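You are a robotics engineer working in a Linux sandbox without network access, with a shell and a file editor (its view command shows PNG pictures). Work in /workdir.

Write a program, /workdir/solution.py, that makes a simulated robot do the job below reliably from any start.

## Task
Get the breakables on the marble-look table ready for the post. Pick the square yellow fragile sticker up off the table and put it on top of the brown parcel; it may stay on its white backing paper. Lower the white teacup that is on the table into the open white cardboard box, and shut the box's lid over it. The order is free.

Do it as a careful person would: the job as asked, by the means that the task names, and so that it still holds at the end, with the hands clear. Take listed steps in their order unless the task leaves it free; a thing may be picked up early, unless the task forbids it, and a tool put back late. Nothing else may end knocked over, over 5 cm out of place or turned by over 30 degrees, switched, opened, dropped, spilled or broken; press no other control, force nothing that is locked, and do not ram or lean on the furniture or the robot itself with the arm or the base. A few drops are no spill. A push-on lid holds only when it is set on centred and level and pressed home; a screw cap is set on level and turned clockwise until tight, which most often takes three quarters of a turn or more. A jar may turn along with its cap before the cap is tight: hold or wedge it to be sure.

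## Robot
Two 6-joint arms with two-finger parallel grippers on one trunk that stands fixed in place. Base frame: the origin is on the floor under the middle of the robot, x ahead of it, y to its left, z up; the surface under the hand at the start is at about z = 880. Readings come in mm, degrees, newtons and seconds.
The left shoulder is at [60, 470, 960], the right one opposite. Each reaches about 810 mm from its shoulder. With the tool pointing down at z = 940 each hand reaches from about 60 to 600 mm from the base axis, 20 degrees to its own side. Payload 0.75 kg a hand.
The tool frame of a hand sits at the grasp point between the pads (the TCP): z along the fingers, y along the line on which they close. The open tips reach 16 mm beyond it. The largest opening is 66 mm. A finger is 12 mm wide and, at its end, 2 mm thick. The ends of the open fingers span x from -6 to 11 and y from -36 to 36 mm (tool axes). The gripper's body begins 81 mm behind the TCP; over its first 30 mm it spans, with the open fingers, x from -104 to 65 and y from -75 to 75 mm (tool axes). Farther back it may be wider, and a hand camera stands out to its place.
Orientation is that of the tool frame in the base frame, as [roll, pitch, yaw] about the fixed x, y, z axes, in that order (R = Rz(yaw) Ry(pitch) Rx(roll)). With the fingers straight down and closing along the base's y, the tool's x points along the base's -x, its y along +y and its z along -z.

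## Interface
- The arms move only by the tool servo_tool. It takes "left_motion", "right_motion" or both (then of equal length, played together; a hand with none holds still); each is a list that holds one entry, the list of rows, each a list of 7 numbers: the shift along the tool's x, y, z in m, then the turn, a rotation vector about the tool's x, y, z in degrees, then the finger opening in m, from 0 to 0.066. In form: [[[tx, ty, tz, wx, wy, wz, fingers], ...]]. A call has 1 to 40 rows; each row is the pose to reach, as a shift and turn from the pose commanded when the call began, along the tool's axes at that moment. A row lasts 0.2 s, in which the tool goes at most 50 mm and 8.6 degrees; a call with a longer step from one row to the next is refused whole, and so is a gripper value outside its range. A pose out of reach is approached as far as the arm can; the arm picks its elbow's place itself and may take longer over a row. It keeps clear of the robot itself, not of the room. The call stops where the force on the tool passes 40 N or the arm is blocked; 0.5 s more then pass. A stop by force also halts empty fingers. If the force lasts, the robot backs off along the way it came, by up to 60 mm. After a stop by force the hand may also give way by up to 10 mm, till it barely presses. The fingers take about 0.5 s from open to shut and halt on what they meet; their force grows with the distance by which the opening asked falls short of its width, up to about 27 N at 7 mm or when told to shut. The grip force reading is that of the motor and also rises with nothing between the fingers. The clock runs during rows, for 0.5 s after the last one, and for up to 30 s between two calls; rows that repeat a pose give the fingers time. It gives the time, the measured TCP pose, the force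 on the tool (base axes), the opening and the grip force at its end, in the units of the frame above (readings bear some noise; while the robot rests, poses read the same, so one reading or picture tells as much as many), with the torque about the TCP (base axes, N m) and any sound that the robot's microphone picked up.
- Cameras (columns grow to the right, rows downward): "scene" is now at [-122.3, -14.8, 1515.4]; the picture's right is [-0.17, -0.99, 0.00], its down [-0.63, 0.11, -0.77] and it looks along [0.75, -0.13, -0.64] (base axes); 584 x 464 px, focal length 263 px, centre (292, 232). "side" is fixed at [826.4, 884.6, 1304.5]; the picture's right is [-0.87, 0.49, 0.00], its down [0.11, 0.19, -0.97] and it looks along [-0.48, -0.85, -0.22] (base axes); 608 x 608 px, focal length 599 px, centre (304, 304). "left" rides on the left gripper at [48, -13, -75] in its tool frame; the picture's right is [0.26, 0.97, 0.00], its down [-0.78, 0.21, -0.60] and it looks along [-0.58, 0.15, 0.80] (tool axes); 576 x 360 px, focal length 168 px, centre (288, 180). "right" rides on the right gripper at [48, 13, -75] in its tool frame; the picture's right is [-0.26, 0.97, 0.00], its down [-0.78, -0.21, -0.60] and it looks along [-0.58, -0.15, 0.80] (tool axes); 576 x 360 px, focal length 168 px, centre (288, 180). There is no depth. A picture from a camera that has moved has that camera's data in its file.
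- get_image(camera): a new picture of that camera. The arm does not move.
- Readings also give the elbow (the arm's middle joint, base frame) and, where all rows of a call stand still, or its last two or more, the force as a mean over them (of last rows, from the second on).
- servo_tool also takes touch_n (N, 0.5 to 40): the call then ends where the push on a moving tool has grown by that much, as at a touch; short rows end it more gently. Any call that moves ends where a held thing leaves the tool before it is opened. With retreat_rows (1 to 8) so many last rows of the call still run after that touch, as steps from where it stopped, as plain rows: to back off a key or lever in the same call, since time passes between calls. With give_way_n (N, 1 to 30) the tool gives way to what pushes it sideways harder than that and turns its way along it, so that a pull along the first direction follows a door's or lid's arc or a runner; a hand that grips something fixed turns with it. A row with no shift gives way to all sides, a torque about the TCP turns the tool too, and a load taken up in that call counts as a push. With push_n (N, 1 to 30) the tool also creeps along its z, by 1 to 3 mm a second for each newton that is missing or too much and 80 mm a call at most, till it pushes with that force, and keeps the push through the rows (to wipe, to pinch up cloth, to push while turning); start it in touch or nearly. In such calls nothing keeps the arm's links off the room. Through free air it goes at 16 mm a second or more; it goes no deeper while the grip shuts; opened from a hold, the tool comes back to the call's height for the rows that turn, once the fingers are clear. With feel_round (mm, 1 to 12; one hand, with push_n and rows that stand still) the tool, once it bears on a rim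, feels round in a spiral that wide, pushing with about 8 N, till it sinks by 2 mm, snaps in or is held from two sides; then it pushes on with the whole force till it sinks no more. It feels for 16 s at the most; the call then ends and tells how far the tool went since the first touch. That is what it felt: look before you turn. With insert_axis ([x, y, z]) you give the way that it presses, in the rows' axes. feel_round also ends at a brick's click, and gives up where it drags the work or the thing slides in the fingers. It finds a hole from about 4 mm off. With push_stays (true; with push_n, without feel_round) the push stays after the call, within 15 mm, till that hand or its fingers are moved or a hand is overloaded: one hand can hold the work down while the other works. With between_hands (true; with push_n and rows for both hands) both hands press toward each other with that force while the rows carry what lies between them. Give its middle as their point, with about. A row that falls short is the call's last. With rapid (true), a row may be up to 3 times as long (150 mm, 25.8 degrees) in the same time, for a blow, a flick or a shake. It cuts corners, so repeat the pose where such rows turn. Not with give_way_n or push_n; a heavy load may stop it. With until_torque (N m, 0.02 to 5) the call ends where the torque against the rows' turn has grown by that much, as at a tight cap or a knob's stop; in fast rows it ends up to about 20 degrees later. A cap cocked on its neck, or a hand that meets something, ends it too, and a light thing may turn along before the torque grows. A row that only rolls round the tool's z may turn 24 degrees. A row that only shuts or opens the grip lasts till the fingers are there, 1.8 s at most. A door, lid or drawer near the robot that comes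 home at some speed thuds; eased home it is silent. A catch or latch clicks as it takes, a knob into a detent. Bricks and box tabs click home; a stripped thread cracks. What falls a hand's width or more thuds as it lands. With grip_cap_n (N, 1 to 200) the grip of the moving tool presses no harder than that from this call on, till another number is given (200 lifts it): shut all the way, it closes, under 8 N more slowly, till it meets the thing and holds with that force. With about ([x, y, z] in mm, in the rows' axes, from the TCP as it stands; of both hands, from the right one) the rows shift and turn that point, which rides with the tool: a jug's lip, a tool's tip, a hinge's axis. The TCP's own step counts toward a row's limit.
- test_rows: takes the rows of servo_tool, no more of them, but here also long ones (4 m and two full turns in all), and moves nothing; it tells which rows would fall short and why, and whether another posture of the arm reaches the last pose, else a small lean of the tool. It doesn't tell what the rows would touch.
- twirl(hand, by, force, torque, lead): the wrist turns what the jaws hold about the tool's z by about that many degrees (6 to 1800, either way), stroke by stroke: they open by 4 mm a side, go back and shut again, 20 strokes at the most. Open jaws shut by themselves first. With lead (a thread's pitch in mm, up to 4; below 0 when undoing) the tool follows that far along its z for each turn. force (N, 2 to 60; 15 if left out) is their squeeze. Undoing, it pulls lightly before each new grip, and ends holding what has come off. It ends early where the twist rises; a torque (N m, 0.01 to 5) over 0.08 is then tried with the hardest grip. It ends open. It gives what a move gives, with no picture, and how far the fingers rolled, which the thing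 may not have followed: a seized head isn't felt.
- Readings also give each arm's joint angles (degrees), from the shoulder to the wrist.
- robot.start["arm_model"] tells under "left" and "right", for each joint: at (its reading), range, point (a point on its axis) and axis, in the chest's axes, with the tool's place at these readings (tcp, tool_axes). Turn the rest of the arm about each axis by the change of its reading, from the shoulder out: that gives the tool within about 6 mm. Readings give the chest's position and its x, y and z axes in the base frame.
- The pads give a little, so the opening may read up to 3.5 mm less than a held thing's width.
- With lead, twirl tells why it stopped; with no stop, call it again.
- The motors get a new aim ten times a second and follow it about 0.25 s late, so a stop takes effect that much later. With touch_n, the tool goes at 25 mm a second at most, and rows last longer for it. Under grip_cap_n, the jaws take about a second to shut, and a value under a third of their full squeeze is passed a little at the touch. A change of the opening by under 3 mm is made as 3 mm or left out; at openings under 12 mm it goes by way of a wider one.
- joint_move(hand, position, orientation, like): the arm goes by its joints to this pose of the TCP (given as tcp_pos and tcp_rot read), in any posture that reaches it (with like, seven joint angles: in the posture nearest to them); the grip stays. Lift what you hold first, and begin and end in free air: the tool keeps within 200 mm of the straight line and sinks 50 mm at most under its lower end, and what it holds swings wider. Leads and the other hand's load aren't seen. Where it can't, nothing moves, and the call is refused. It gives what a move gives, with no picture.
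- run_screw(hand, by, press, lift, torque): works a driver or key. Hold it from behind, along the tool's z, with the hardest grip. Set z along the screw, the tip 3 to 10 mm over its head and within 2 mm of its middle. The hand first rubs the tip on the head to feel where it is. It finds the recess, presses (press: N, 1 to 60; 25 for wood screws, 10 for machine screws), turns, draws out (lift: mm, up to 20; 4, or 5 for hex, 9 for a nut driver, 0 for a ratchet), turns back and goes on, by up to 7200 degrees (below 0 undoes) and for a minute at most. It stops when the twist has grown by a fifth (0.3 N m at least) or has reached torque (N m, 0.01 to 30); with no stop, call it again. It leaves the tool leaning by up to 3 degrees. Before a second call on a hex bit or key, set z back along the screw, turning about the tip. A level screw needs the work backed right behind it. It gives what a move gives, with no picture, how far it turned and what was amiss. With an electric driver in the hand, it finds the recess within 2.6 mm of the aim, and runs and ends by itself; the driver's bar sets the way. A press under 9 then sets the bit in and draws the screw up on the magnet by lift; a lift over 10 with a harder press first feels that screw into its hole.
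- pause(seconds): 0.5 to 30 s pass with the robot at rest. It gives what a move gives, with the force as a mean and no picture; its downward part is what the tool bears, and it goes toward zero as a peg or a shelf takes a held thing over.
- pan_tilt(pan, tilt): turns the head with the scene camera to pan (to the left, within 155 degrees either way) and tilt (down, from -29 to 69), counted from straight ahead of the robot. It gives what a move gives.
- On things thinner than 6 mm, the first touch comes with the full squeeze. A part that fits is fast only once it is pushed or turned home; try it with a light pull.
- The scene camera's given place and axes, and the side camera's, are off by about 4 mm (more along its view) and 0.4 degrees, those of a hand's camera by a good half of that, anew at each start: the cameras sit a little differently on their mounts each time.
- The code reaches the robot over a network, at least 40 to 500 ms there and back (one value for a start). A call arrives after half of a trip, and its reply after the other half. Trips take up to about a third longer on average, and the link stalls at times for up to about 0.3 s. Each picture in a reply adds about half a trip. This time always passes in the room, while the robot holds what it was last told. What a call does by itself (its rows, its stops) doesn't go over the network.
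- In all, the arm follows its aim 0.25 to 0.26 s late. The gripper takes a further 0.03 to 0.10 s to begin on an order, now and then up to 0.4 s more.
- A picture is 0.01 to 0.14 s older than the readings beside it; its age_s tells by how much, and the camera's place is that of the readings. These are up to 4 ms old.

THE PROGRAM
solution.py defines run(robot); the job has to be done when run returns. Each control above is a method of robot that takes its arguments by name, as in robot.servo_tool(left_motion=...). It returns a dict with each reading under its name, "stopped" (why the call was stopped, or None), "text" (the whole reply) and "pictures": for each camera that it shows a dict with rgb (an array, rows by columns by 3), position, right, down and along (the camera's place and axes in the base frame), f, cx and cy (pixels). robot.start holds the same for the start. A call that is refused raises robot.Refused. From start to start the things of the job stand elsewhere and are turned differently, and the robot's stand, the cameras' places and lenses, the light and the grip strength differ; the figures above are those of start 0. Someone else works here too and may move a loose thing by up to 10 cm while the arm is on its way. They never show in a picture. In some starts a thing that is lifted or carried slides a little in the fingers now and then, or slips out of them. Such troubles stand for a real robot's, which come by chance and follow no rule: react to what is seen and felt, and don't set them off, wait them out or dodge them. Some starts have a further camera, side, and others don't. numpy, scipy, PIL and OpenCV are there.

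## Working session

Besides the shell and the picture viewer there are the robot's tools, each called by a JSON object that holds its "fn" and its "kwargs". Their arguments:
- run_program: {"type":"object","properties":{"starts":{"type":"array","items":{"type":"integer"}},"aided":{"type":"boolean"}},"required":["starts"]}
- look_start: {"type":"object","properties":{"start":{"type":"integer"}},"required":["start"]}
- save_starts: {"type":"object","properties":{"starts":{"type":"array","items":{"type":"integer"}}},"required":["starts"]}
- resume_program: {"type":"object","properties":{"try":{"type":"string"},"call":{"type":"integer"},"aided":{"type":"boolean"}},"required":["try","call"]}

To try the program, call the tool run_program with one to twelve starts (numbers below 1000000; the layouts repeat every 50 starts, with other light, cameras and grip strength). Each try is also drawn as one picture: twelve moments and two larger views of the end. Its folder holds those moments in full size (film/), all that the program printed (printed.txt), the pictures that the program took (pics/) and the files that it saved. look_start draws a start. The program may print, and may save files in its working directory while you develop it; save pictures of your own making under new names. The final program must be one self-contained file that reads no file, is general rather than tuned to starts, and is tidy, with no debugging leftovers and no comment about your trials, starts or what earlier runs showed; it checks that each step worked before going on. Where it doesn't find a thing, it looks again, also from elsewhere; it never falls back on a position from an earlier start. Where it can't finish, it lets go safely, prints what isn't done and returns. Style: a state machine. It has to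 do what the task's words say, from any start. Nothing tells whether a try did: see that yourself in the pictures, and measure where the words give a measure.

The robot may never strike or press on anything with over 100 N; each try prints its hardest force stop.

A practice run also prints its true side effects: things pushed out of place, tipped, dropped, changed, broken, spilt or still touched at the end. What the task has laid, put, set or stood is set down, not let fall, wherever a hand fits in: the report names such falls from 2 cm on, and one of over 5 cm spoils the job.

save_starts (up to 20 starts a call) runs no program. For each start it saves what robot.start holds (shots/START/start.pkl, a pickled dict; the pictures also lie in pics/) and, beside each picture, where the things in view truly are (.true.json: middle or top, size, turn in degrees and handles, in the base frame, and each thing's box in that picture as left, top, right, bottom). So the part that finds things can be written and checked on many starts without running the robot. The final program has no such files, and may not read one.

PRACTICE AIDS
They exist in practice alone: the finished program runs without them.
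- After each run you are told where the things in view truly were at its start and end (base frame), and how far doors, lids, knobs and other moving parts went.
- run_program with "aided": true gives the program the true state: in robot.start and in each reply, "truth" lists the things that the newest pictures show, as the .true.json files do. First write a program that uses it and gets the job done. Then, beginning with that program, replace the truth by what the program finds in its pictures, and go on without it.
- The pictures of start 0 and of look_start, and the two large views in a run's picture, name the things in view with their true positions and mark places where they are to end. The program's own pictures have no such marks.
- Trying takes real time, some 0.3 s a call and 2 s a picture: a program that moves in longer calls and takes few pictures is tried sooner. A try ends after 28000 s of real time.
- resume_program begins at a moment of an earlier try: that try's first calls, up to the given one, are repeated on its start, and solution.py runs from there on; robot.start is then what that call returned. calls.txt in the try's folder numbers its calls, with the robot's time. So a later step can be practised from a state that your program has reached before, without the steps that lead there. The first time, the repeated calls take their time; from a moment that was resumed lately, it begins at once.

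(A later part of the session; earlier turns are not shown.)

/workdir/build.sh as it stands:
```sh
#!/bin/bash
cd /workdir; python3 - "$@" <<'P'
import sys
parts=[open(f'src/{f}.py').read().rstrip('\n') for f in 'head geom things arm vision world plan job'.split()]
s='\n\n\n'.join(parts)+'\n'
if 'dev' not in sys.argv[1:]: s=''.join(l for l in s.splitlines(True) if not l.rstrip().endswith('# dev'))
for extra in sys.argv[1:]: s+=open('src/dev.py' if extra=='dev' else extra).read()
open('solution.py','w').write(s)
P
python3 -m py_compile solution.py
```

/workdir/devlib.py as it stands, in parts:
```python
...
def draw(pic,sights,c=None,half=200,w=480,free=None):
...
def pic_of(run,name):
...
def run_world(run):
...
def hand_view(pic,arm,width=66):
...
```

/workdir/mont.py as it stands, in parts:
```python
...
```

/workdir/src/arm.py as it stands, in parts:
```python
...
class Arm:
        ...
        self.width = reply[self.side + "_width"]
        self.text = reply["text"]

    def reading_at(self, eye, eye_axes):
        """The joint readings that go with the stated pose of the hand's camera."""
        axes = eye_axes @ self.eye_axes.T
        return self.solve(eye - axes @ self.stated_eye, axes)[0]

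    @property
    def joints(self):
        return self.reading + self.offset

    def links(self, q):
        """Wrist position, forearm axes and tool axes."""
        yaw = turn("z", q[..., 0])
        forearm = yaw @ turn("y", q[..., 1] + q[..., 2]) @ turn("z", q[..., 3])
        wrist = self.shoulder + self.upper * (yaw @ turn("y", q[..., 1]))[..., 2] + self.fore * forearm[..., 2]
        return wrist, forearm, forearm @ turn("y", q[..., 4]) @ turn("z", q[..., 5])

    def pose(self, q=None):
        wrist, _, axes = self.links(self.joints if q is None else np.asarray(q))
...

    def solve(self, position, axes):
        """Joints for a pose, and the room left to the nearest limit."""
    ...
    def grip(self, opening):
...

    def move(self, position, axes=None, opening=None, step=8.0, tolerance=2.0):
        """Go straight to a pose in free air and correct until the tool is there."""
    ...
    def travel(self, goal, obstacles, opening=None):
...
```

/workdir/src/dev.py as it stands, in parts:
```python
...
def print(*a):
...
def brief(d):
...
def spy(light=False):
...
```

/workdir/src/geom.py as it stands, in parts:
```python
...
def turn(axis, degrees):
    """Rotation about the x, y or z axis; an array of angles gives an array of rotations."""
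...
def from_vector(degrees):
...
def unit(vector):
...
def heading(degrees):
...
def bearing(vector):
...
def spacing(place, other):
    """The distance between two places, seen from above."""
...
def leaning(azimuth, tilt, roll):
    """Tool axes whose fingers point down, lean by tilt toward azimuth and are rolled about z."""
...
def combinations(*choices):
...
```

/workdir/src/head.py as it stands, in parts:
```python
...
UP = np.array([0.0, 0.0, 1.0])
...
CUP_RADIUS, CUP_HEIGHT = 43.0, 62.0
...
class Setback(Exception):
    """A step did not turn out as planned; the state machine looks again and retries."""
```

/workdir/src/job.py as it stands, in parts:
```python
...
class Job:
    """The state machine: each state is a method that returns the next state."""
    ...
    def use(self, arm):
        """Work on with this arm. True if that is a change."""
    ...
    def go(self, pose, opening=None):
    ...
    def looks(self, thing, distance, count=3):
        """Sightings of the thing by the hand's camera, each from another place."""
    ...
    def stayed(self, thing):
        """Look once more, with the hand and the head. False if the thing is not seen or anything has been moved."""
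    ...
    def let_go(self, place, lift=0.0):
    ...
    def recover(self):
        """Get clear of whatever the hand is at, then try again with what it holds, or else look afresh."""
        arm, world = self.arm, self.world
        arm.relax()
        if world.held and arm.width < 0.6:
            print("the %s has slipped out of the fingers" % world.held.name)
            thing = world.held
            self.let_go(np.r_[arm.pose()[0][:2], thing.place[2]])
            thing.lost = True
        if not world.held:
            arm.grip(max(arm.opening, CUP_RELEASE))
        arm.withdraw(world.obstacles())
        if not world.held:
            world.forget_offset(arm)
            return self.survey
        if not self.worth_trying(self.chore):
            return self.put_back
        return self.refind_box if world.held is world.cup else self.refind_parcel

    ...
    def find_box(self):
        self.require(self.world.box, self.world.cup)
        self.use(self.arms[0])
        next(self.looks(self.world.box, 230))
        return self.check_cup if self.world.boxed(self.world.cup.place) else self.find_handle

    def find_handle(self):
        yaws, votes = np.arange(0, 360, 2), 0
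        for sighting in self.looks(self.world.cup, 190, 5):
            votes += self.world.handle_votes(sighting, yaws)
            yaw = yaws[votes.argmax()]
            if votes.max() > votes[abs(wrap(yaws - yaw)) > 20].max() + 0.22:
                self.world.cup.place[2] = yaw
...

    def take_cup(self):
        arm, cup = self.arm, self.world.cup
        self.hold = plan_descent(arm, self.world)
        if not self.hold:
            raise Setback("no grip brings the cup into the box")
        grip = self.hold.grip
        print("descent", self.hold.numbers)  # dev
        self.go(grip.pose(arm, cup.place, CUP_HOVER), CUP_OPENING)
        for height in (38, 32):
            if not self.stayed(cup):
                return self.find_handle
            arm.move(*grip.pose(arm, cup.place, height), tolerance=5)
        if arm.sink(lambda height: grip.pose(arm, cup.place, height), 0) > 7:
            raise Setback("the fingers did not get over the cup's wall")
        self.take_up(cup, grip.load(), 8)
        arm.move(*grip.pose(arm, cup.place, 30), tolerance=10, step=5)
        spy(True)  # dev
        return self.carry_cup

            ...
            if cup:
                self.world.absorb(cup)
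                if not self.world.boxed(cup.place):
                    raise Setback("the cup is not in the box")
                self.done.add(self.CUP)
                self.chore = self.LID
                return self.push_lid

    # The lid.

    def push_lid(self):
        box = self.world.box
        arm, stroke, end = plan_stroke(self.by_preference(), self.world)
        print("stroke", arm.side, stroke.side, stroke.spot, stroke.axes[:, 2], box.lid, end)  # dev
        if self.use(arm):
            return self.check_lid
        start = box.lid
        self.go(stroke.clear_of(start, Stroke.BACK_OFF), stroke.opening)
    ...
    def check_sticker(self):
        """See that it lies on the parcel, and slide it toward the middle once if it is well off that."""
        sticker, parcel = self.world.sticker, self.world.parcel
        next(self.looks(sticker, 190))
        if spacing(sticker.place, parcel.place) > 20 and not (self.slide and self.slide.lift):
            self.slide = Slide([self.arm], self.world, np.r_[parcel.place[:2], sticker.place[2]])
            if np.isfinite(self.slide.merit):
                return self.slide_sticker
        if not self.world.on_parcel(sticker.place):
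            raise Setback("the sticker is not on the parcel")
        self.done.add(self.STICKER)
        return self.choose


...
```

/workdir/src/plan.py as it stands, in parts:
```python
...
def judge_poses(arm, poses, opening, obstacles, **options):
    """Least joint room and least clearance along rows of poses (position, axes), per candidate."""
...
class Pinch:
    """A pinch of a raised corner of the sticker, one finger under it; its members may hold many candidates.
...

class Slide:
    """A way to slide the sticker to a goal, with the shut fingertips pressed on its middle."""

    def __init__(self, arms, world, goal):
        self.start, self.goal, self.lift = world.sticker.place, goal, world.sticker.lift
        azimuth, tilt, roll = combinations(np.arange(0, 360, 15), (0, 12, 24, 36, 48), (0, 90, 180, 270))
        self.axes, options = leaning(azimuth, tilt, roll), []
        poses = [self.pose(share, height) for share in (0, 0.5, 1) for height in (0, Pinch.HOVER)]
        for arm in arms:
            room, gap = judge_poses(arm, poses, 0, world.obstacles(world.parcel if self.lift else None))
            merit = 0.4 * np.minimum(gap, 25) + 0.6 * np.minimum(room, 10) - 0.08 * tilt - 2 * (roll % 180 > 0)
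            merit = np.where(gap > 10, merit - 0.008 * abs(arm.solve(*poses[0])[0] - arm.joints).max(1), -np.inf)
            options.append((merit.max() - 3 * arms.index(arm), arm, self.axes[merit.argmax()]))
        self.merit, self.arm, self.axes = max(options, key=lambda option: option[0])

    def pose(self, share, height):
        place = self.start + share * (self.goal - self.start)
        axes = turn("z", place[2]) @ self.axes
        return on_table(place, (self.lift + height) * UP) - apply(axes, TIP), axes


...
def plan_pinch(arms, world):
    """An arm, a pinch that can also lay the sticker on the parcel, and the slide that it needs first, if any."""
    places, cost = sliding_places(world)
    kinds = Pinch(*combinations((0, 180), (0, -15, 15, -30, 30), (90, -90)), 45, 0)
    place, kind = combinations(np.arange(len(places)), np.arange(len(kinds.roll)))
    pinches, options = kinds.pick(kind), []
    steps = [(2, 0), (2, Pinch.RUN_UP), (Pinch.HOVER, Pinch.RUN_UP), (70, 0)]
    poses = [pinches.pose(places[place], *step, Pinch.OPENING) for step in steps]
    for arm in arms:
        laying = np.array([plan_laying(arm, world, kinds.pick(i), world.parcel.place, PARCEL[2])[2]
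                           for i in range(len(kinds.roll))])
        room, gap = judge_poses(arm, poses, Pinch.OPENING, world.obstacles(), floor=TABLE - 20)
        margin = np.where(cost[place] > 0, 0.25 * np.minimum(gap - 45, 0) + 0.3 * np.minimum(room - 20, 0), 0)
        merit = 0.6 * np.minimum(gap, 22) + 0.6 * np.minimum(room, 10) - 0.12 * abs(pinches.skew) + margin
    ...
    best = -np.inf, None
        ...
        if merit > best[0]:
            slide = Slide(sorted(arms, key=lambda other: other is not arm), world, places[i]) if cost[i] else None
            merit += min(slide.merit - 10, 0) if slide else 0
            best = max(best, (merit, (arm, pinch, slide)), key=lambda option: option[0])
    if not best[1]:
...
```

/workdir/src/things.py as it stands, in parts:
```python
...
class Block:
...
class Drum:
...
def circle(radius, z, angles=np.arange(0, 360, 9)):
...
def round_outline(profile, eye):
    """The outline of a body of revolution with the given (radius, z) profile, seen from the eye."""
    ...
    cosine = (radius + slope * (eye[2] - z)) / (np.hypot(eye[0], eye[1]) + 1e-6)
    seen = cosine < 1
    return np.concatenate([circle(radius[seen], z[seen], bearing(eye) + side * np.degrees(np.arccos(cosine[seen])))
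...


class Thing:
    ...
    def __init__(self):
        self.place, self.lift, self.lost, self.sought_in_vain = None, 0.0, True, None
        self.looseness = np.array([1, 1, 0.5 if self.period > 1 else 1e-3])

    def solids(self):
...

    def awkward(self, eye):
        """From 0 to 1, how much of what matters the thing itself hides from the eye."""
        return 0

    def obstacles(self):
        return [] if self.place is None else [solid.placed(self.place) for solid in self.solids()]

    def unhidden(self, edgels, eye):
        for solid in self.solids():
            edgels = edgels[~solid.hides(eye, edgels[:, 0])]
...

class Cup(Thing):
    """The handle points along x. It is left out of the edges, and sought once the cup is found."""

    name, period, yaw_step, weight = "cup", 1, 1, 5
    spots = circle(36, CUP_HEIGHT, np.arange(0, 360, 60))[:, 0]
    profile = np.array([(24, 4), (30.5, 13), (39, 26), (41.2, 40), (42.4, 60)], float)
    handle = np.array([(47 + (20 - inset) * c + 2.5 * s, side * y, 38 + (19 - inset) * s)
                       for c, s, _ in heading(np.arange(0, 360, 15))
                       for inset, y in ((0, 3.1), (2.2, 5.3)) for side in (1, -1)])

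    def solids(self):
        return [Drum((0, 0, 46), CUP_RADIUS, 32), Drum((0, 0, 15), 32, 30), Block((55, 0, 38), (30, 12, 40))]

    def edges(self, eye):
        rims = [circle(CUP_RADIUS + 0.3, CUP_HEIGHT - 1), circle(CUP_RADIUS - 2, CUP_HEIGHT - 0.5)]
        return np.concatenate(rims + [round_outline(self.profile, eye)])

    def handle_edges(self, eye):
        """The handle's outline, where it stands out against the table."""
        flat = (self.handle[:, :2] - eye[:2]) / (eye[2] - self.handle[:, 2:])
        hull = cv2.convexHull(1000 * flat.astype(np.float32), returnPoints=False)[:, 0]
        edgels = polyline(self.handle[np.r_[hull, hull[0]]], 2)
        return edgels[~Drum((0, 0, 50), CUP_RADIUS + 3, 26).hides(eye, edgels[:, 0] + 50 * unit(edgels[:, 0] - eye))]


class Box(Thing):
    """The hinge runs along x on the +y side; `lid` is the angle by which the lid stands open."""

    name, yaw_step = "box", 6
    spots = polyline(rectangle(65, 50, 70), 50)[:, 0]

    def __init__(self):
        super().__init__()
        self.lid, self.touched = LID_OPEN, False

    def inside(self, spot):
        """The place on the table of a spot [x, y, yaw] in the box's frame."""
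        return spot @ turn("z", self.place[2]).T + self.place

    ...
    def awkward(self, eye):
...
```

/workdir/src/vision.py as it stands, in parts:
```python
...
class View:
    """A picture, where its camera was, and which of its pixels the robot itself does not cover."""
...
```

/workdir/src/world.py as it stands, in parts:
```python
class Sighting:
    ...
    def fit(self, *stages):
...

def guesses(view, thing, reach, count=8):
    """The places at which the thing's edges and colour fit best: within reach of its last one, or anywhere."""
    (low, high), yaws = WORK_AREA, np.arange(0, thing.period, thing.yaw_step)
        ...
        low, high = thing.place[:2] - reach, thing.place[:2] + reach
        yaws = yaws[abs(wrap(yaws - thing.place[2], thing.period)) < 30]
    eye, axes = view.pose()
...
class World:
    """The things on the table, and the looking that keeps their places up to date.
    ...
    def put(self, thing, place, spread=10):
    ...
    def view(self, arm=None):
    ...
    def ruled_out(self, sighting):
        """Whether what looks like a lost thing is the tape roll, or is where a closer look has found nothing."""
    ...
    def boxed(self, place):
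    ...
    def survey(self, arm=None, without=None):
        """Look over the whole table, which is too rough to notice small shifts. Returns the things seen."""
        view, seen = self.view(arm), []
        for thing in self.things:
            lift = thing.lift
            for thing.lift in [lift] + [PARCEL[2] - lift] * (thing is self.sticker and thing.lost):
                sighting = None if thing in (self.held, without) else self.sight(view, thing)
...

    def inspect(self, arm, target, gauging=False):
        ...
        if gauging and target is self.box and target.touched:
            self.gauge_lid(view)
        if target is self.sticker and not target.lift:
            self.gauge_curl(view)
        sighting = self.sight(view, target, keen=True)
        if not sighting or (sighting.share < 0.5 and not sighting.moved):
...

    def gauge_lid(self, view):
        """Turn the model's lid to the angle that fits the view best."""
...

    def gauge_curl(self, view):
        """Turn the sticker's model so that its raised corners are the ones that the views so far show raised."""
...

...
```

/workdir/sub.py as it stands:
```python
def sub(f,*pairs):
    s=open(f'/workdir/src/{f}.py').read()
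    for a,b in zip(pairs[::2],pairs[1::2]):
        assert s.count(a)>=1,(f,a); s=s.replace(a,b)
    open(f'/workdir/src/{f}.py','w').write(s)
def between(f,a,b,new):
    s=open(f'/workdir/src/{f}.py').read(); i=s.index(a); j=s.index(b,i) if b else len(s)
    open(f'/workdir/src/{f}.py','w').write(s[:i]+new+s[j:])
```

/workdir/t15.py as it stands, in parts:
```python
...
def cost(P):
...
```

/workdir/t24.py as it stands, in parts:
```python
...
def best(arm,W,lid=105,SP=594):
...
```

```bash
cd /workdir && python3 - <<'P'
from sub import *
between('things','class Cup(Thing):','    def handle_edges','''class Cup(Thing):
    """The handle points along x. It is left out of the edges, and sought once the cup is found.

    A cup that has fallen may lie tipped by one of the TILTS; then it is the mouth that points along x.
    """

    name, weight, TILTS = "cup", 5, (0, 60, 84)
    profile = np.array([(24, 4), (30.5, 13), (39, 26), (41.2, 40), (42.4, 60)], float)
    handle = np.array([(47 + (20 - inset) * c + 2.5 * s, side * y, 38 + (19 - inset) * s)
                       for c, s, _ in heading(np.arange(0, 360, 15))
                       for inset, y in ((0, 3.1), (2.2, 5.3)) for side in (1, -1)])

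    def __init__(self):
        super().__init__()
        self.fallen = False
        self.tip(0)

    def tip(self, tilt):
        self.tilt, self.axes = tilt, turn("y", tilt)
        self.period, self.yaw_step = (360, 12) if tilt else (1, 1)
        middle, belly = self.axes @ UP * CUP_HEIGHT / 2, self.axes @ (39, 0, 26)
        self.foot = np.array([-middle[0], 0, max(-belly[2], 0)])
        self.spots = circle(36, CUP_HEIGHT, np.arange(0, 360, 60))[:, 0] @ self.axes.T + self.foot

    def solids(self):
        if self.tilt:
            return [Drum((0, 0, 45), 58, 90)]
        return [Drum((0, 0, 46), CUP_RADIUS, 32), Drum((0, 0, 15), 32, 30), Block((55, 0, 38), (30, 12, 40))]

    def edges(self, eye):
        eye = (eye - self.foot) @ self.axes
        rims = [circle(CUP_RADIUS + 0.3, CUP_HEIGHT - 1), circle(CUP_RADIUS - 2, CUP_HEIGHT - 0.5)]
        if eye[2] < CUP_HEIGHT:
            facing = np.arange(-72, 73, 9) + bearing(eye)
            rims = [circle(CUP_RADIUS, CUP_HEIGHT - 1, facing), circle(24.5, 0, facing) if eye[2] > 0 else circle(24.5, 0)]
        return np.concatenate(rims + [round_outline(self.profile, eye)]) @ self.axes.T + self.foot

''')
sub('things','seen = cosine < 1','seen = abs(cosine) < 1')
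sub('things','''        self.looseness = np.array([1, 1, 0.5 if self.period > 1 else 1e-3])
''','''
    @property
    def looseness(self):
        return np.array([1, 1, 0.5 if self.period > 1 else 1e-3])
''')
sub('world','''def guesses(view, thing, reach, count=8):
    """The places at which the thing's edges and colour fit best: within reach of its last one, or anywhere."""''',
'''def guesses(view, thing, reach, swing=30, count=8):
    """The places at which the thing's edges and colour fit best: within reach and swing of its last one, or anywhere."""''')
sub('world','thing.period)) < 30]','thing.period)) < swing]')
sub('world','''    def gauge_curl(self, view):''','''    def gauge_tilt(self, view):
        """Take the fallen cup to stand, lean or lie, whichever fits the view best."""
        cup = self.cup
        fits = [(self.SURE, cup.tilt, None)]
        for tilt in cup.TILTS:
            cup.tip(tilt)
            for guess in guesses(view, cup, None if cup.lost else 100, 360, 12):
                sighting = self.sighting(view, cup, guess).fit((4, 2), (1,))
                if not self.ruled_out(sighting):
                    fits.append((sighting.score - 0.03 * (tilt > 0), tilt, sighting.place))
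        _, tilt, place = max(fits, key=lambda fit: fit[0])
        cup.tip(tilt)
        if place is not None:
            self.put(cup, place)

    def gauge_curl(self, view):''')
P
cat > t36.py <<'P'
from devlib import *
run=sys.argv[1]; W,arms,T=run_world(run); ims=[]; c0=np.array(list(map(float,sys.argv[2:4]))+[0])
Cup.TILTS=(0,52,56,60,64,68,84)
for n in sys.argv[4:]:
    pic=pic_of(run,n); v=hand_view(pic,arms[1]) if 'right' in n else View(pic); cup=W.cup; out=[]; best=None
    for tilt in Cup.TILTS:
        cup.tip(tilt); W.put(cup,c0); t0=time.time()
        S=[W.sighting(v,cup,g).fit((4,2),(1,)) for g in guesses(v,cup,100 if v.holder else None,360,12)]
        s=max(S,key=lambda s:s.score); out.append(f'{tilt}:{s.score:.2f}#{S.index(s)}{s.place.round()}')
        if best is None or s.score>best[0]: best=s.score,draw(pic,[s],half=90,w=340)
    print(n,*out,'%.1fs'%(time.time()-t0)); ims.append(best[1])
ims+=[0*ims[0]]*(-len(ims)%4); cv2.imwrite('tmp.png',np.vstack([np.hstack(ims[i:i+4]) for i in range(0,len(ims),4)]))
P
OMP_NUM_THREADS=1 python3 t36.py 038_start507 310 -65 043_scene 048_right 052_right 056_right 060_right 065_right 077_right 080_right
```

```text
043_scene 0:0.66#2[305. -59.  -0.] 52:0.83#8[325. -64. 165.] 56:0.84#11[326. -64. 165.] 60:0.83#11[328. -64. 165.] 64:0.81#6[330. -64. 165.] 68:0.82#0[ 674. -441.  254.] 84:0.68#4[ 501. -132.  260.] 1.4s
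048_right 0:0.61#0[319. -43.  -0.] 52:0.90#0[317. -43. 151.] 56:0.93#0[322. -51. 148.] 60:0.90#1[331. -52. 151.] 64:0.79#4[333. -53. 152.] 68:0.68#6[287.  44. 142.] 84:0.49#2[313. -48. 274.] 0.3s
052_right 0:0.48#3[304. -47.  -0.] 52:0.93#2[310. -49. 153.] 56:0.93#0[311. -52. 154.] 60:0.88#0[314. -54. 155.] 64:0.80#0[314. -56. 156.] 68:0.67#0[314. -56. 156.] 84:0.54#3[290. -52.  76.] 0.3s
056_right 0:0.69#0[322. -50.  -0.] 52:0.89#0[325. -56. 149.] 56:0.92#0[329. -59. 148.] 60:0.91#0[334. -63. 148.] 64:0.77#0[337. -65. 148.] 68:0.62#11[ 237. -113.  179.] 84:0.51#0[314. -45. 294.] 0.3s
060_right 0:0.37#3[ 360. -151.    0.] 52:0.55#6[321. -77. 157.] 56:0.54#11[317. -98.  96.] 60:0.46#4[316. -99.  92.] 64:0.47#3[ 319. -106.  101.] 68:0.47#2[307. -81. 299.] 84:0.53#0[ 357. -163.  120.] 0.2s
065_right 0:0.37#0[313. -50.  -0.] 52:0.68#2[323. -69. 147.] 56:0.68#0[325. -67. 146.] 60:0.61#0[324. -64. 147.] 64:0.62#1[324. -61. 146.] 68:0.60#3[326. -60. 147.] 84:0.52#1[313. -34. 278.] 0.3s
077_right 0:0.17#1[ 403. -164.   -0.] 52:0.23#1[ 382. -169.  312.] 56:0.24#0[ 392. -159.  334.] 60:0.23#1[ 392. -160.  332.] 64:0.22#3[ 393. -158.  344.] 68:0.28#2[ 393. -166.  321.] 84:0.25#4[ 406. -145.  227.] 0.2s
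080_right 0:0.43#3[345. -72.  -0.] 52:0.53#4[321. -56.  -1.] 56:0.69#2[338. -60. 155.] 60:0.64#3[339. -57. 154.] 64:0.61#0[ 435. -123.  107.] 68:0.59#0[343. -70.  98.] 84:0.51#2[305. -14.  50.] 0.3s
```

View /workdir/tmp.png

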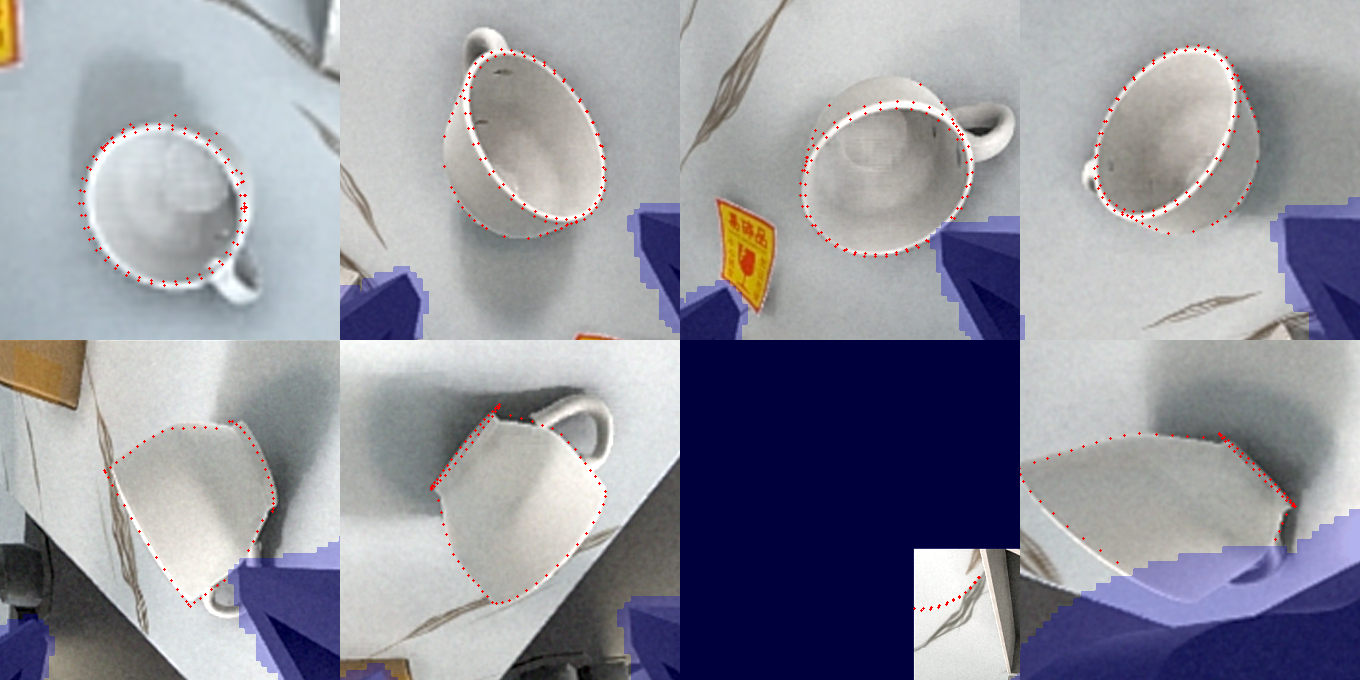

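```bash
cd /workdir && python3 - <<'P'
from sub import *
sub('things','TILTS = "cup", 5, (0, 60, 84)','TILTS = "cup", 5, (0, 55, 84)')
sub('things','''        middle, belly = self.axes @ UP * CUP_HEIGHT / 2, self.axes @ (39, 0, 26)
        self.foot = np.array([-middle[0], 0, max(-belly[2], 0)])
''','''        lowest = np.min(np.array([(24, 0, 0), (39, 0, 26)]) @ self.axes[2])
        self.foot = -np.array([self.axes[0, 2] * CUP_HEIGHT / 2, 0, lowest])
''')
between('things','''    def edges(self, eye):
        eye = (eye - self.foot)''','    def handle_edges','''    def awkward(self, eye):
        return np.clip(1 - 2 * unit(eye - self.spots.mean(0)) @ self.axes[:, 2], 0, 1) if self.tilt else 0

    def edges(self, eye):
        rims = [circle(CUP_RADIUS + 0.3, CUP_HEIGHT - 1), circle(CUP_RADIUS - 2, CUP_HEIGHT - 0.5)]
        outline = round_outline(self.profile, (eye - self.foot) @ self.axes)
        return np.concatenate(rims + [outline]) @ self.axes.T + self.foot

''')
between('world','    def gauge_tilt(self, view):','    def gauge_curl','''    def gauge_tilt(self, view):
        """Take the fallen cup to stand, lean or lie, whichever fits the view best."""
        cup = self.cup
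        fits = [(self.SURE, cup.tilt, None)]
        for tilt in cup.TILTS:
            cup.tip(tilt)
            for guess in guesses(view, cup, None if cup.lost else 150, 360, 12):
                sighting = self.sighting(view, cup, guess).fit((4, 2), (1,))
                if not self.ruled_out(sighting):
                    fits.append((sighting.score - 0.03 * (tilt > 0) - spacing(guess, cup.place) / 5000, tilt, sighting.place))
        _, tilt, place = max(fits, key=lambda fit: fit[0])
        cup.tip(tilt)
        if place is not None:
            self.put(cup, place)

''')
sub('world','''        view, seen = self.view(arm), []
''','''        view, seen = self.view(arm), []
        if self.cup.fallen and self.cup.lost:
            self.gauge_tilt(view)
''')
sub('world','''            self.gauge_lid(view)
''','''            self.gauge_lid(view)
        if gauging and target is self.cup and target.fallen:
            self.gauge_tilt(view)
''')
between('plan','class Slide:','    def pose(self, share','''class Slide:
    """A way to draw the shut fingertips from a start to a goal, at a lift over the table."""

    def __init__(self, arms, obstacles, start, goal, lift=0.0, flattest=48):
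        self.start, self.goal, self.lift = start, goal, lift
        azimuth, tilt, roll = combinations(range(0, 360, 15), range(0, flattest + 1, 12), (0, 90, 180, 270))
        self.axes, options = leaning(azimuth, tilt, roll), []
        poses = [self.pose(share, height) for share in (0, 0.5, 1) for height in (0, Pinch.HOVER)]
        for arm in arms:
            room, gap = judge_poses(arm, poses, 0, obstacles)
            merit = 0.4 * np.minimum(gap, 25) + 0.6 * np.minimum(room, 10) - 0.08 * tilt - 2 * (roll % 180 > 0)
            merit = np.where(gap > 10, merit - 0.008 * abs(arm.solve(*poses[0])[0] - arm.joints).max(1), -np.inf)
            options.append((merit.max() - 3 * arms.index(arm), arm, self.axes[merit.argmax()]))
        self.merit, self.arm, self.axes = max(options, key=lambda option: option[0])

''')
sub('plan','''            slide = Slide(sorted(arms, key=lambda other: other is not arm), world, places[i]) if cost[i] else None
''','''            sliders = sorted(arms, key=lambda other: other is not arm)
            slide = Slide(sliders, world.obstacles(), world.sticker.place, places[i]) if cost[i] else None
''')
sub('job','''            self.slide = Slide([self.arm], self.world, np.r_[parcel.place[:2], sticker.place[2]])
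''','''            middle = np.r_[parcel.place[:2], sticker.place[2]]
            self.slide = Slide([self.arm], self.world.obstacles(parcel), sticker.place, middle, sticker.lift)
''')
sub('job','''            self.let_go(np.r_[arm.pose()[0][:2], thing.place[2]])
            thing.lost = True
''','''            self.let_go(np.r_[arm.pose()[0][:2], thing.place[2]])
            thing.lost = thing is world.sticker
        world.cup.fallen = self.chore == self.CUP and world.cup.place is not None
''')
sub('job','''        return self.check_cup if self.world.boxed(self.world.cup.place) else self.find_handle

    def find_handle(self):
        yaws, votes = np.arange(0, 360, 2), 0
        for sighting in self.looks(self.world.cup, 190, 5):
''','''        return self.check_cup if self.world.boxed(self.world.cup.place) else self.find_handle

    def find_handle(self):
        yaws, votes = np.arange(0, 360, 2), 0
        for sighting in self.looks(self.world.cup, 190, 5):
            if self.world.cup.tilt:
                return self.right_cup
''')
sub('job','''    def take_cup(self):''','''    def right_cup(self):
        """Stand the tipped cup up: a push on the top of its rim rocks it back onto its foot."""
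        arm, cup = self.arm, self.world.cup
        reach = 55 * heading(cup.place[2])
        slide = Slide([arm], self.world.obstacles(cup), cup.place + reach, cup.place - reach, 75, flattest=24)
        if not np.isfinite(slide.merit):
            raise Setback("no way to stand the cup up")
        self.go(slide.pose(0, Pinch.HOVER), 0)
        if self.stayed(cup):
            for share, height in ((0, 0), (1, 0), (1, Pinch.HOVER)):
                arm.move(*slide.pose(share, height), step=4, tolerance=4)
            spy(True)  # dev
            cup.tip(0)
            self.world.put(cup, cup.place - 0.7 * reach)
        return self.find_box

    def take_cup(self):''')
P
grep -n "fallen" src/*.py
```

```text
src/job.py:132:        world.cup.fallen = self.chore == self.CUP and world.cup.place is not None
src/things.py:148:    A cup that has fallen may lie tipped by one of the TILTS; then it is the mouth that points along x.
src/things.py:159:        self.fallen = False
src/world.py:210:        if self.cup.fallen and self.cup.lost:
src/world.py:232:        if gauging and target is self.cup and target.fallen:
src/world.py:260:        """Take the fallen cup to stand, lean or lie, whichever fits the view best."""
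```

```bash
cd /workdir && python3 - <<'P'
from sub import *
sub('job','''            thing.lost = thing is world.sticker
        world.cup.fallen = self.chore == self.CUP and world.cup.place is not None
''','''            thing.lost, world.cup.fallen = thing is world.sticker, thing is world.cup
''')
sub('job','''        self.use(self.arms[0])
        next(self.looks(self.world.box, 230))
''','''        self.use(self.arms[0])
        if self.world.cup.fallen:
            return self.find_fallen_cup
        next(self.looks(self.world.box, 230))
''')
sub('job','''            if self.world.cup.tilt:
                return self.right_cup
''','')
between('job','    def right_cup(self):','    def take_cup(self):','')
sub('job','''    # The lid.
''','''    def find_fallen_cup(self):
        cup = self.world.cup
        for _ in self.looks(cup, 220, 5):
            if not cup.fallen:
                return self.right_cup if cup.tilt else self.find_box

    def right_cup(self):
        """Stand the tipped cup up: a push on the top of its rim rocks it back onto its foot."""
        arm, cup = self.arm, self.world.cup
        reach, cup.fallen = 55 * heading(cup.place[2]), True
        slide = Slide([arm], self.world.obstacles(cup), cup.place + reach, cup.place - reach, 75, flattest=24)
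        if not np.isfinite(slide.merit):
            raise Setback("no way to stand the cup up")
        self.go(slide.pose(0, Pinch.HOVER), 0)
        if self.stayed(cup):
            for share, height in ((0, 0), (1, 0), (1, Pinch.HOVER)):
                arm.move(*slide.pose(share, height), step=4, tolerance=4)
            spy(True)  # dev
            cup.tip(0)
            self.world.put(cup, cup.place - 0.7 * reach)
        return self.find_fallen_cup

    # The lid.
''')
sub('things','''    A cup that has fallen may lie tipped by one of the TILTS; then it is the mouth that points along x.''',
'''    While `fallen` is set, its tilt is not known. If it lies tipped, it is the mouth that points along x.''')
sub('world','''        if place is not None:
            self.put(cup, place)
''','''        if place is not None:
            self.put(cup, place)
            cup.fallen = not view.holder
''')
P
cat > src/drop_test.py <<'P'

Job.MOST_SETBACKS=3
_ji3=Job.__init__
def _jinit3(self,robot):
    _ji3(self,robot); self.done|={self.STICKER,self.LID}
Job.__init__=_jinit3
_carry=Job.carry_cup
def carry_cup(self):
    n=_D['drops']=_D.get('drops',0)+1
    if n>DROPS: return _carry(self)
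    arm=self.arm; rng=np.random.default_rng(int(abs(self.robot.start['right_tcp_pos'][0])*10)+n)
    place=self.world.cup.place; p,a=self.hold.grip.pose(arm,place,rng.uniform(60,110))
    goal=np.array([340,-300,p[2]]); d=(goal-p); d*=min(1,40/np.linalg.norm(d))
    q=arm.solve(p+d,a@from_vector(rng.normal(0,14,3)*[1,1,0]))[0]
    try:
        arm.travel(q,self.world.obstacles())
    except Setback as e: print('drop move',e)
    arm.grip(7); arm.grip(0); spy(True)
    raise Setback('test drop')
Job.carry_cup=carry_cup
Job.MOST_SETBACKS=6; DROPS=3
_gt=World.gauge_tilt
def _gtilt(self,view):
    t0=time.process_time(); _gt(self,view); c=self.cup
    print('   gauge',view.holder and view.holder.side,'tilt',c.tilt,c.place,'fallen',c.fallen,'%.1fs'%(time.process_time()-t0)); brief(_D['last'])
World.gauge_tilt=_gtilt
def push_lid(self): return None
Job.push_lid=push_lid
P
sed 's/DROPS=3/DROPS=0/' src/drop_test.py > src/drop0.py; ./build.sh dev src/drop0.py
```

```text
(no output)
```

{"fn": "run_program", "kwargs": {"starts": [507], "aided": true}}

```text
start 507: the program ran to its end; ended at 98 s after 56 calls; force stops 0; side effects: none; picture: runs/039_start507/film.png
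truly, at the start (base frame, mm): fragile sticker middle [500.0, 70.0, 883.0], its own corners [[548.0, 121.0, 884.0], [450.0, 116.0, 895.0], [452.0, 19.0, 884.0], [551.0, 23.0, 893.0]], 100% lying open; small parcel middle [450.0, 275.0, 927.0], turned 85.0 degrees; teacup middle [301.0, -147.0, 911.0], turned -175.0 degrees; white mailer box top [504.0, -251.0, 882.0], turned 165.0 degrees; white mailer box lid middle [483.0, -331.0, 1033.0], turned to 105.0 degrees (shut 0.0, open 115.0); mailer box middle [504.0, -251.0, 917.0], turned 165.0 degrees
truly, at the end (base frame, mm): fragile sticker middle [500.0, 70.0, 883.0], its own corners [[548.0, 121.0, 884.0], [450.0, 116.0, 895.0], [452.0, 19.0, 884.0], [551.0, 23.0, 893.0]], 100% lying open; small parcel middle [450.0, 275.0, 927.0], turned 85.0 degrees; teacup middle [509.0, -255.0, 914.0], turned -155.0 degrees; white mailer box top [505.0, -251.0, 882.0], turned 165.0 degrees; white mailer box lid middle [484.0, -331.0, 1033.0], turned to 105.0 degrees (shut 0.0, open 115.0); mailer box middle [505.0, -251.0, 917.0], turned 165.0 degrees
truly, parts that move: white mailer box lid turns from 0 (shut) to 115 (open) degrees: 105 at the start, 105 to 105 on the way, 105 at the end
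all done
```

```bash
cd /workdir && for r in 038 039; do grep -E '^\s+\[r|state|descent|TRUTH' runs/${r}_start507/log.txt | awk '/take_cup/{f=1} f{print; n++} n>24{exit}' | cut -c1-200; echo; done
```

```text
state: take_cup
descent [300.   -0.3   0.1 -11.5  -0.4  35.1   4.6]
  [r t: 33.4] n=9 p=[ 288.  -113.6  992.5] c=[ 0.   0.3 -5.6] q=[59. 25. 74. -4. 82. 25.] F=[1.5 1.9 6.8] w=30.0  
state: find_handle
  [r t: 36.2] n=4 p=[ 318.7 -143.8 1045.4] c=[ 1.2 -0.2 15.7] q=[52. 23. 66. -0. 91. -2.] F=[-0.7  0.  -8.8] w=65.9  
state: take_cup
descent [300.   -2.5   0.3 -15.2  -0.7  35.1   2.4]
  [r t: 52.5] n=5 p=[ 361.6 -103.4 1001.5] c=[ 1.4  2.9 -3.3] q=[52. 34. 59. -3. 86. 18.] F=[-13.  -16.5  -5.7] w=30.2  
  [r t: 54.8] n=4 p=[ 363.5 -103.5  971.8] c=[-1.4 -0.8 -5.7] q=[52. 34. 64. -4. 80. 19.] F=[3.7 2.6 7. ] w=30.2  
  [r t: 55.9] n=1 p=[ 354.5 -102.9  969. ] c=[-1.6 -1.2  9.3] q=[53. 34. 65. -4. 81. 19.] F=[11.9 14.9  3.1] w=30.2  
  [r t: 57.6] n=1 p=[ 356.9 -100.9  967.3] c=[-1.1 -1.1  7.3] q=[53. 34. 65. -4. 79. 19.] F=[11.1 14.   3.7] w=30.2  
  [r t: 58.9] n=3 p=[ 356.7 -101.   956.8] c=[-1.5 -2.2 -7.8] q=[53. 35. 66. -4. 78. 20.] F=[3.1 2.8 7.2] w=30.2  
  [r t: 60.2] n=3 p=[ 356.4 -102.8  943.6] c=[-0.4 -1.3 -6.3] q=[53. 35. 69. -4. 75. 19.] F=[2.2 4.7 6.2] w=30.2  
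  [r t: 61.7] n=3 p=[ 355.2 -103.5  935.1] c=[ 0.   0.4 -3.2] q=[53. 36. 69. -4. 75. 20.] F=[ -9.5 -12.6   0.2] w=30.2  
  [r t: 63.0] n=3 p=[ 356.2 -101.7  933.1] c=[-0.9 -1.2 -0.2] q=[53. 36. 69. -4. 74. 19.] F=[3.1 5.8 2.4] w=30.2  
  [r t: 64.7] n=4 p=[ 356.6 -102.5  933.1] c=[-1.3 -0.4 -0.2] q=[53. 36. 69. -4. 74. 19.] F=[1.1 3.  5.3] w=2.7  
  [r t: 66.6] n=6 p=[ 354.2 -105.3  952. ] c=[ 0.6  2.6 21.8] q=[53. 35. 66. -3. 79. 19.] F=[ -0.3  -0.3 -11.7] w=2.3  
  [r t: 67.9] n=3 p=[ 356.8 -102.   963.7] c=[ 1.3  2.4 21.6] q=[53. 34. 66. -4. 79. 19.] F=[ 2.3  2.2 -8.5] w=2.3  
   TRUTH c=[369,-135,939] y=-171 t=5 | c=[504,-251,917] y=165 t=0 | lid 105.0
state: carry_cup
  [r t: 70.4] n=16 p=[ 361.8  -97.  1053.3] c=[0. 0. 0.] q=[53. 35. 48. -4. 95. 19.] F=[2.9 3.  2.6] w=0.0  ['stopped in row 5 (right hand): the held thing left the tool; the commanded pose is now the
state: recover
  [r t: 71.3] n=1 p=[ 361.3  -96.7 1053.3] c=[-0.4 -1.2  7.9] q=[53. 35. 48. -4. 95. 19.] F=[6.4 8.7 0.5] w=0.0  
  [r t: 73.0] n=4 p=[ 361.5  -96.4 1053.1] c=[-0.6 -1.5  8.1] q=[53. 34. 48. -4. 95. 19.] F=[13.7 18.6  8.8] w=16.0  
  [r t: 74.5] n=4 p=[ 360.5  -97.7 1091.8] c=[ 1.6  1.1 -2.7] q=[ 53.  35.  40.  -4. 101.  18.] F=[-16.1 -21.  -14.6] w=16.0  

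state: take_cup
descent [300.   -0.3   0.4 -13.4  -0.9  35.6   1. ]
  [r t: 30.4] n=9 p=[ 288.8 -114.3  992.9] c=[-0.8  0.8 -4.8] q=[59. 25. 74. -4. 82. 24.] F=[1.9 2.3 6.8] w=30.0  
state: find_handle
  [r t: 33.1] n=5 p=[ 279.3 -190.4 1050.2] c=[-1.6 -3.3  6.2] q=[52. 11. 81. -0. 88. 27.] F=[10.  13.9  5.1] w=65.9  
state: take_cup
descent [300.   -0.7   0.3 -15.5  -1.1  35.7   0.6]
  [r t: 46.3] n=4 p=[ 250.2 -155.3  999.3] c=[-1.5 -0.  -7.9] q=[60. 14. 87. -3. 80. 26.] F=[1.  1.6 7. ] w=30.4  
  [r t: 48.5] n=4 p=[ 247.5 -153.8  970. ] c=[-2.4 -0.5 -6.8] q=[61. 16. 91. -3. 74. 26.] F=[2.1 0.8 7.4] w=30.4  
  [r t: 50.1] n=1 p=[ 244.9 -153.5  963.2] c=[-0.8 -0.8 -4.9] q=[61. 16. 92. -3. 73. 26.] F=[2.6 1.7 7.2] w=30.4  
  [r t: 51.4] n=3 p=[ 247.3 -152.6  952.7] c=[-1.1 -2.3 -6.3] q=[61. 17. 93. -3. 71. 26.] F=[0.7 3.2 6.6] w=30.4  
  [r t: 52.7] n=3 p=[ 247.7 -154.2  942.1] c=[-1.8 -2.3 -6.9] q=[61. 17. 94. -3. 69. 26.] F=[0.9 3.  7.2] w=30.4  
  [r t: 54.0] n=3 p=[ 247.  -155.3  937.7] c=[-1.4 -1.  -6.9] q=[61. 17. 95. -3. 68. 26.] F=[1.7 2.9 7.8] w=30.4  
  [r t: 55.3] n=3 p=[ 247.7 -155.4  933.1] c=[-2.2 -0.9 -5.4] q=[61. 18. 95. -3. 68. 26.] F=[-2.5 -1.6  5.1] w=30.4  
  [r t: 57.0] n=4 p=[ 248.  -155.4  932.5] c=[-2.6 -0.9 -4.8] q=[61. 18. 95. -4. 68. 27.] F=[-0.5 -0.4  7.6] w=2.9  
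  [r t: 59.1] n=7 p=[ 247.1 -154.5  960.2] c=[ 0.2  2.7 13.2] q=[61. 16. 92. -3. 73. 26.] F=[  1.3   0.3 -12.3] w=2.5  
   TRUTH c=[263,-188,936] y=-170 t=4 | c=[504,-251,917] y=165 t=0 | lid 105.0
state: carry_cup
  [r t: 64.1] n=20 p=[ 483.2 -227.4 1057.1] c=[ 1.6 -0.2  0.6] q=[ 31.  38.  42.  -2.  99. -20.] F=[-23.  -12.8 -13.5] w=2.3  
state: lower_cup
  [r t: 66.2] n=2 p=[ 484.1 -229.5 1042.2] c=[-3.  -1.4 15.5] q=[ 30.  38.  45.  -2.  97. -20.] F=[26.5 13.7  8.4] w=2.3  
  [r t: 67.1] n=1 p=[ 485.8 -229.7 1043.9] c=[-1.2 -0.9 19.3] q=[ 31.  38.  44.  -3.  97. -20.] F=[ 7.5  4.4 -2.9] w=2.3  
   TRUTH c=[509,-258,1011] y=-155 t=5 | c=[504,-251,917] y=165 t=0 | lid 105.0
  [r t: 68.7] n=3 p=[ 484.9 -229.2 1025.2] c=[-2.2 -2.1 17.6] q=[ 31.  37.  48.  -3.  93. -20.] F=[26.  15.2  7.3] w=2.3  
  [r t: 70.0] n=3 p=[ 485.5 -228.9 1013.6] c=[-2.9 -1.9 17.2] q=[ 31.  37.  51.  -3.  91. -20.] F=[25.3 14.3  5.1] w=2.3  
```

```bash
cd /workdir; ./build.sh dev src/drop_test.py
```

```text
(no output)
```

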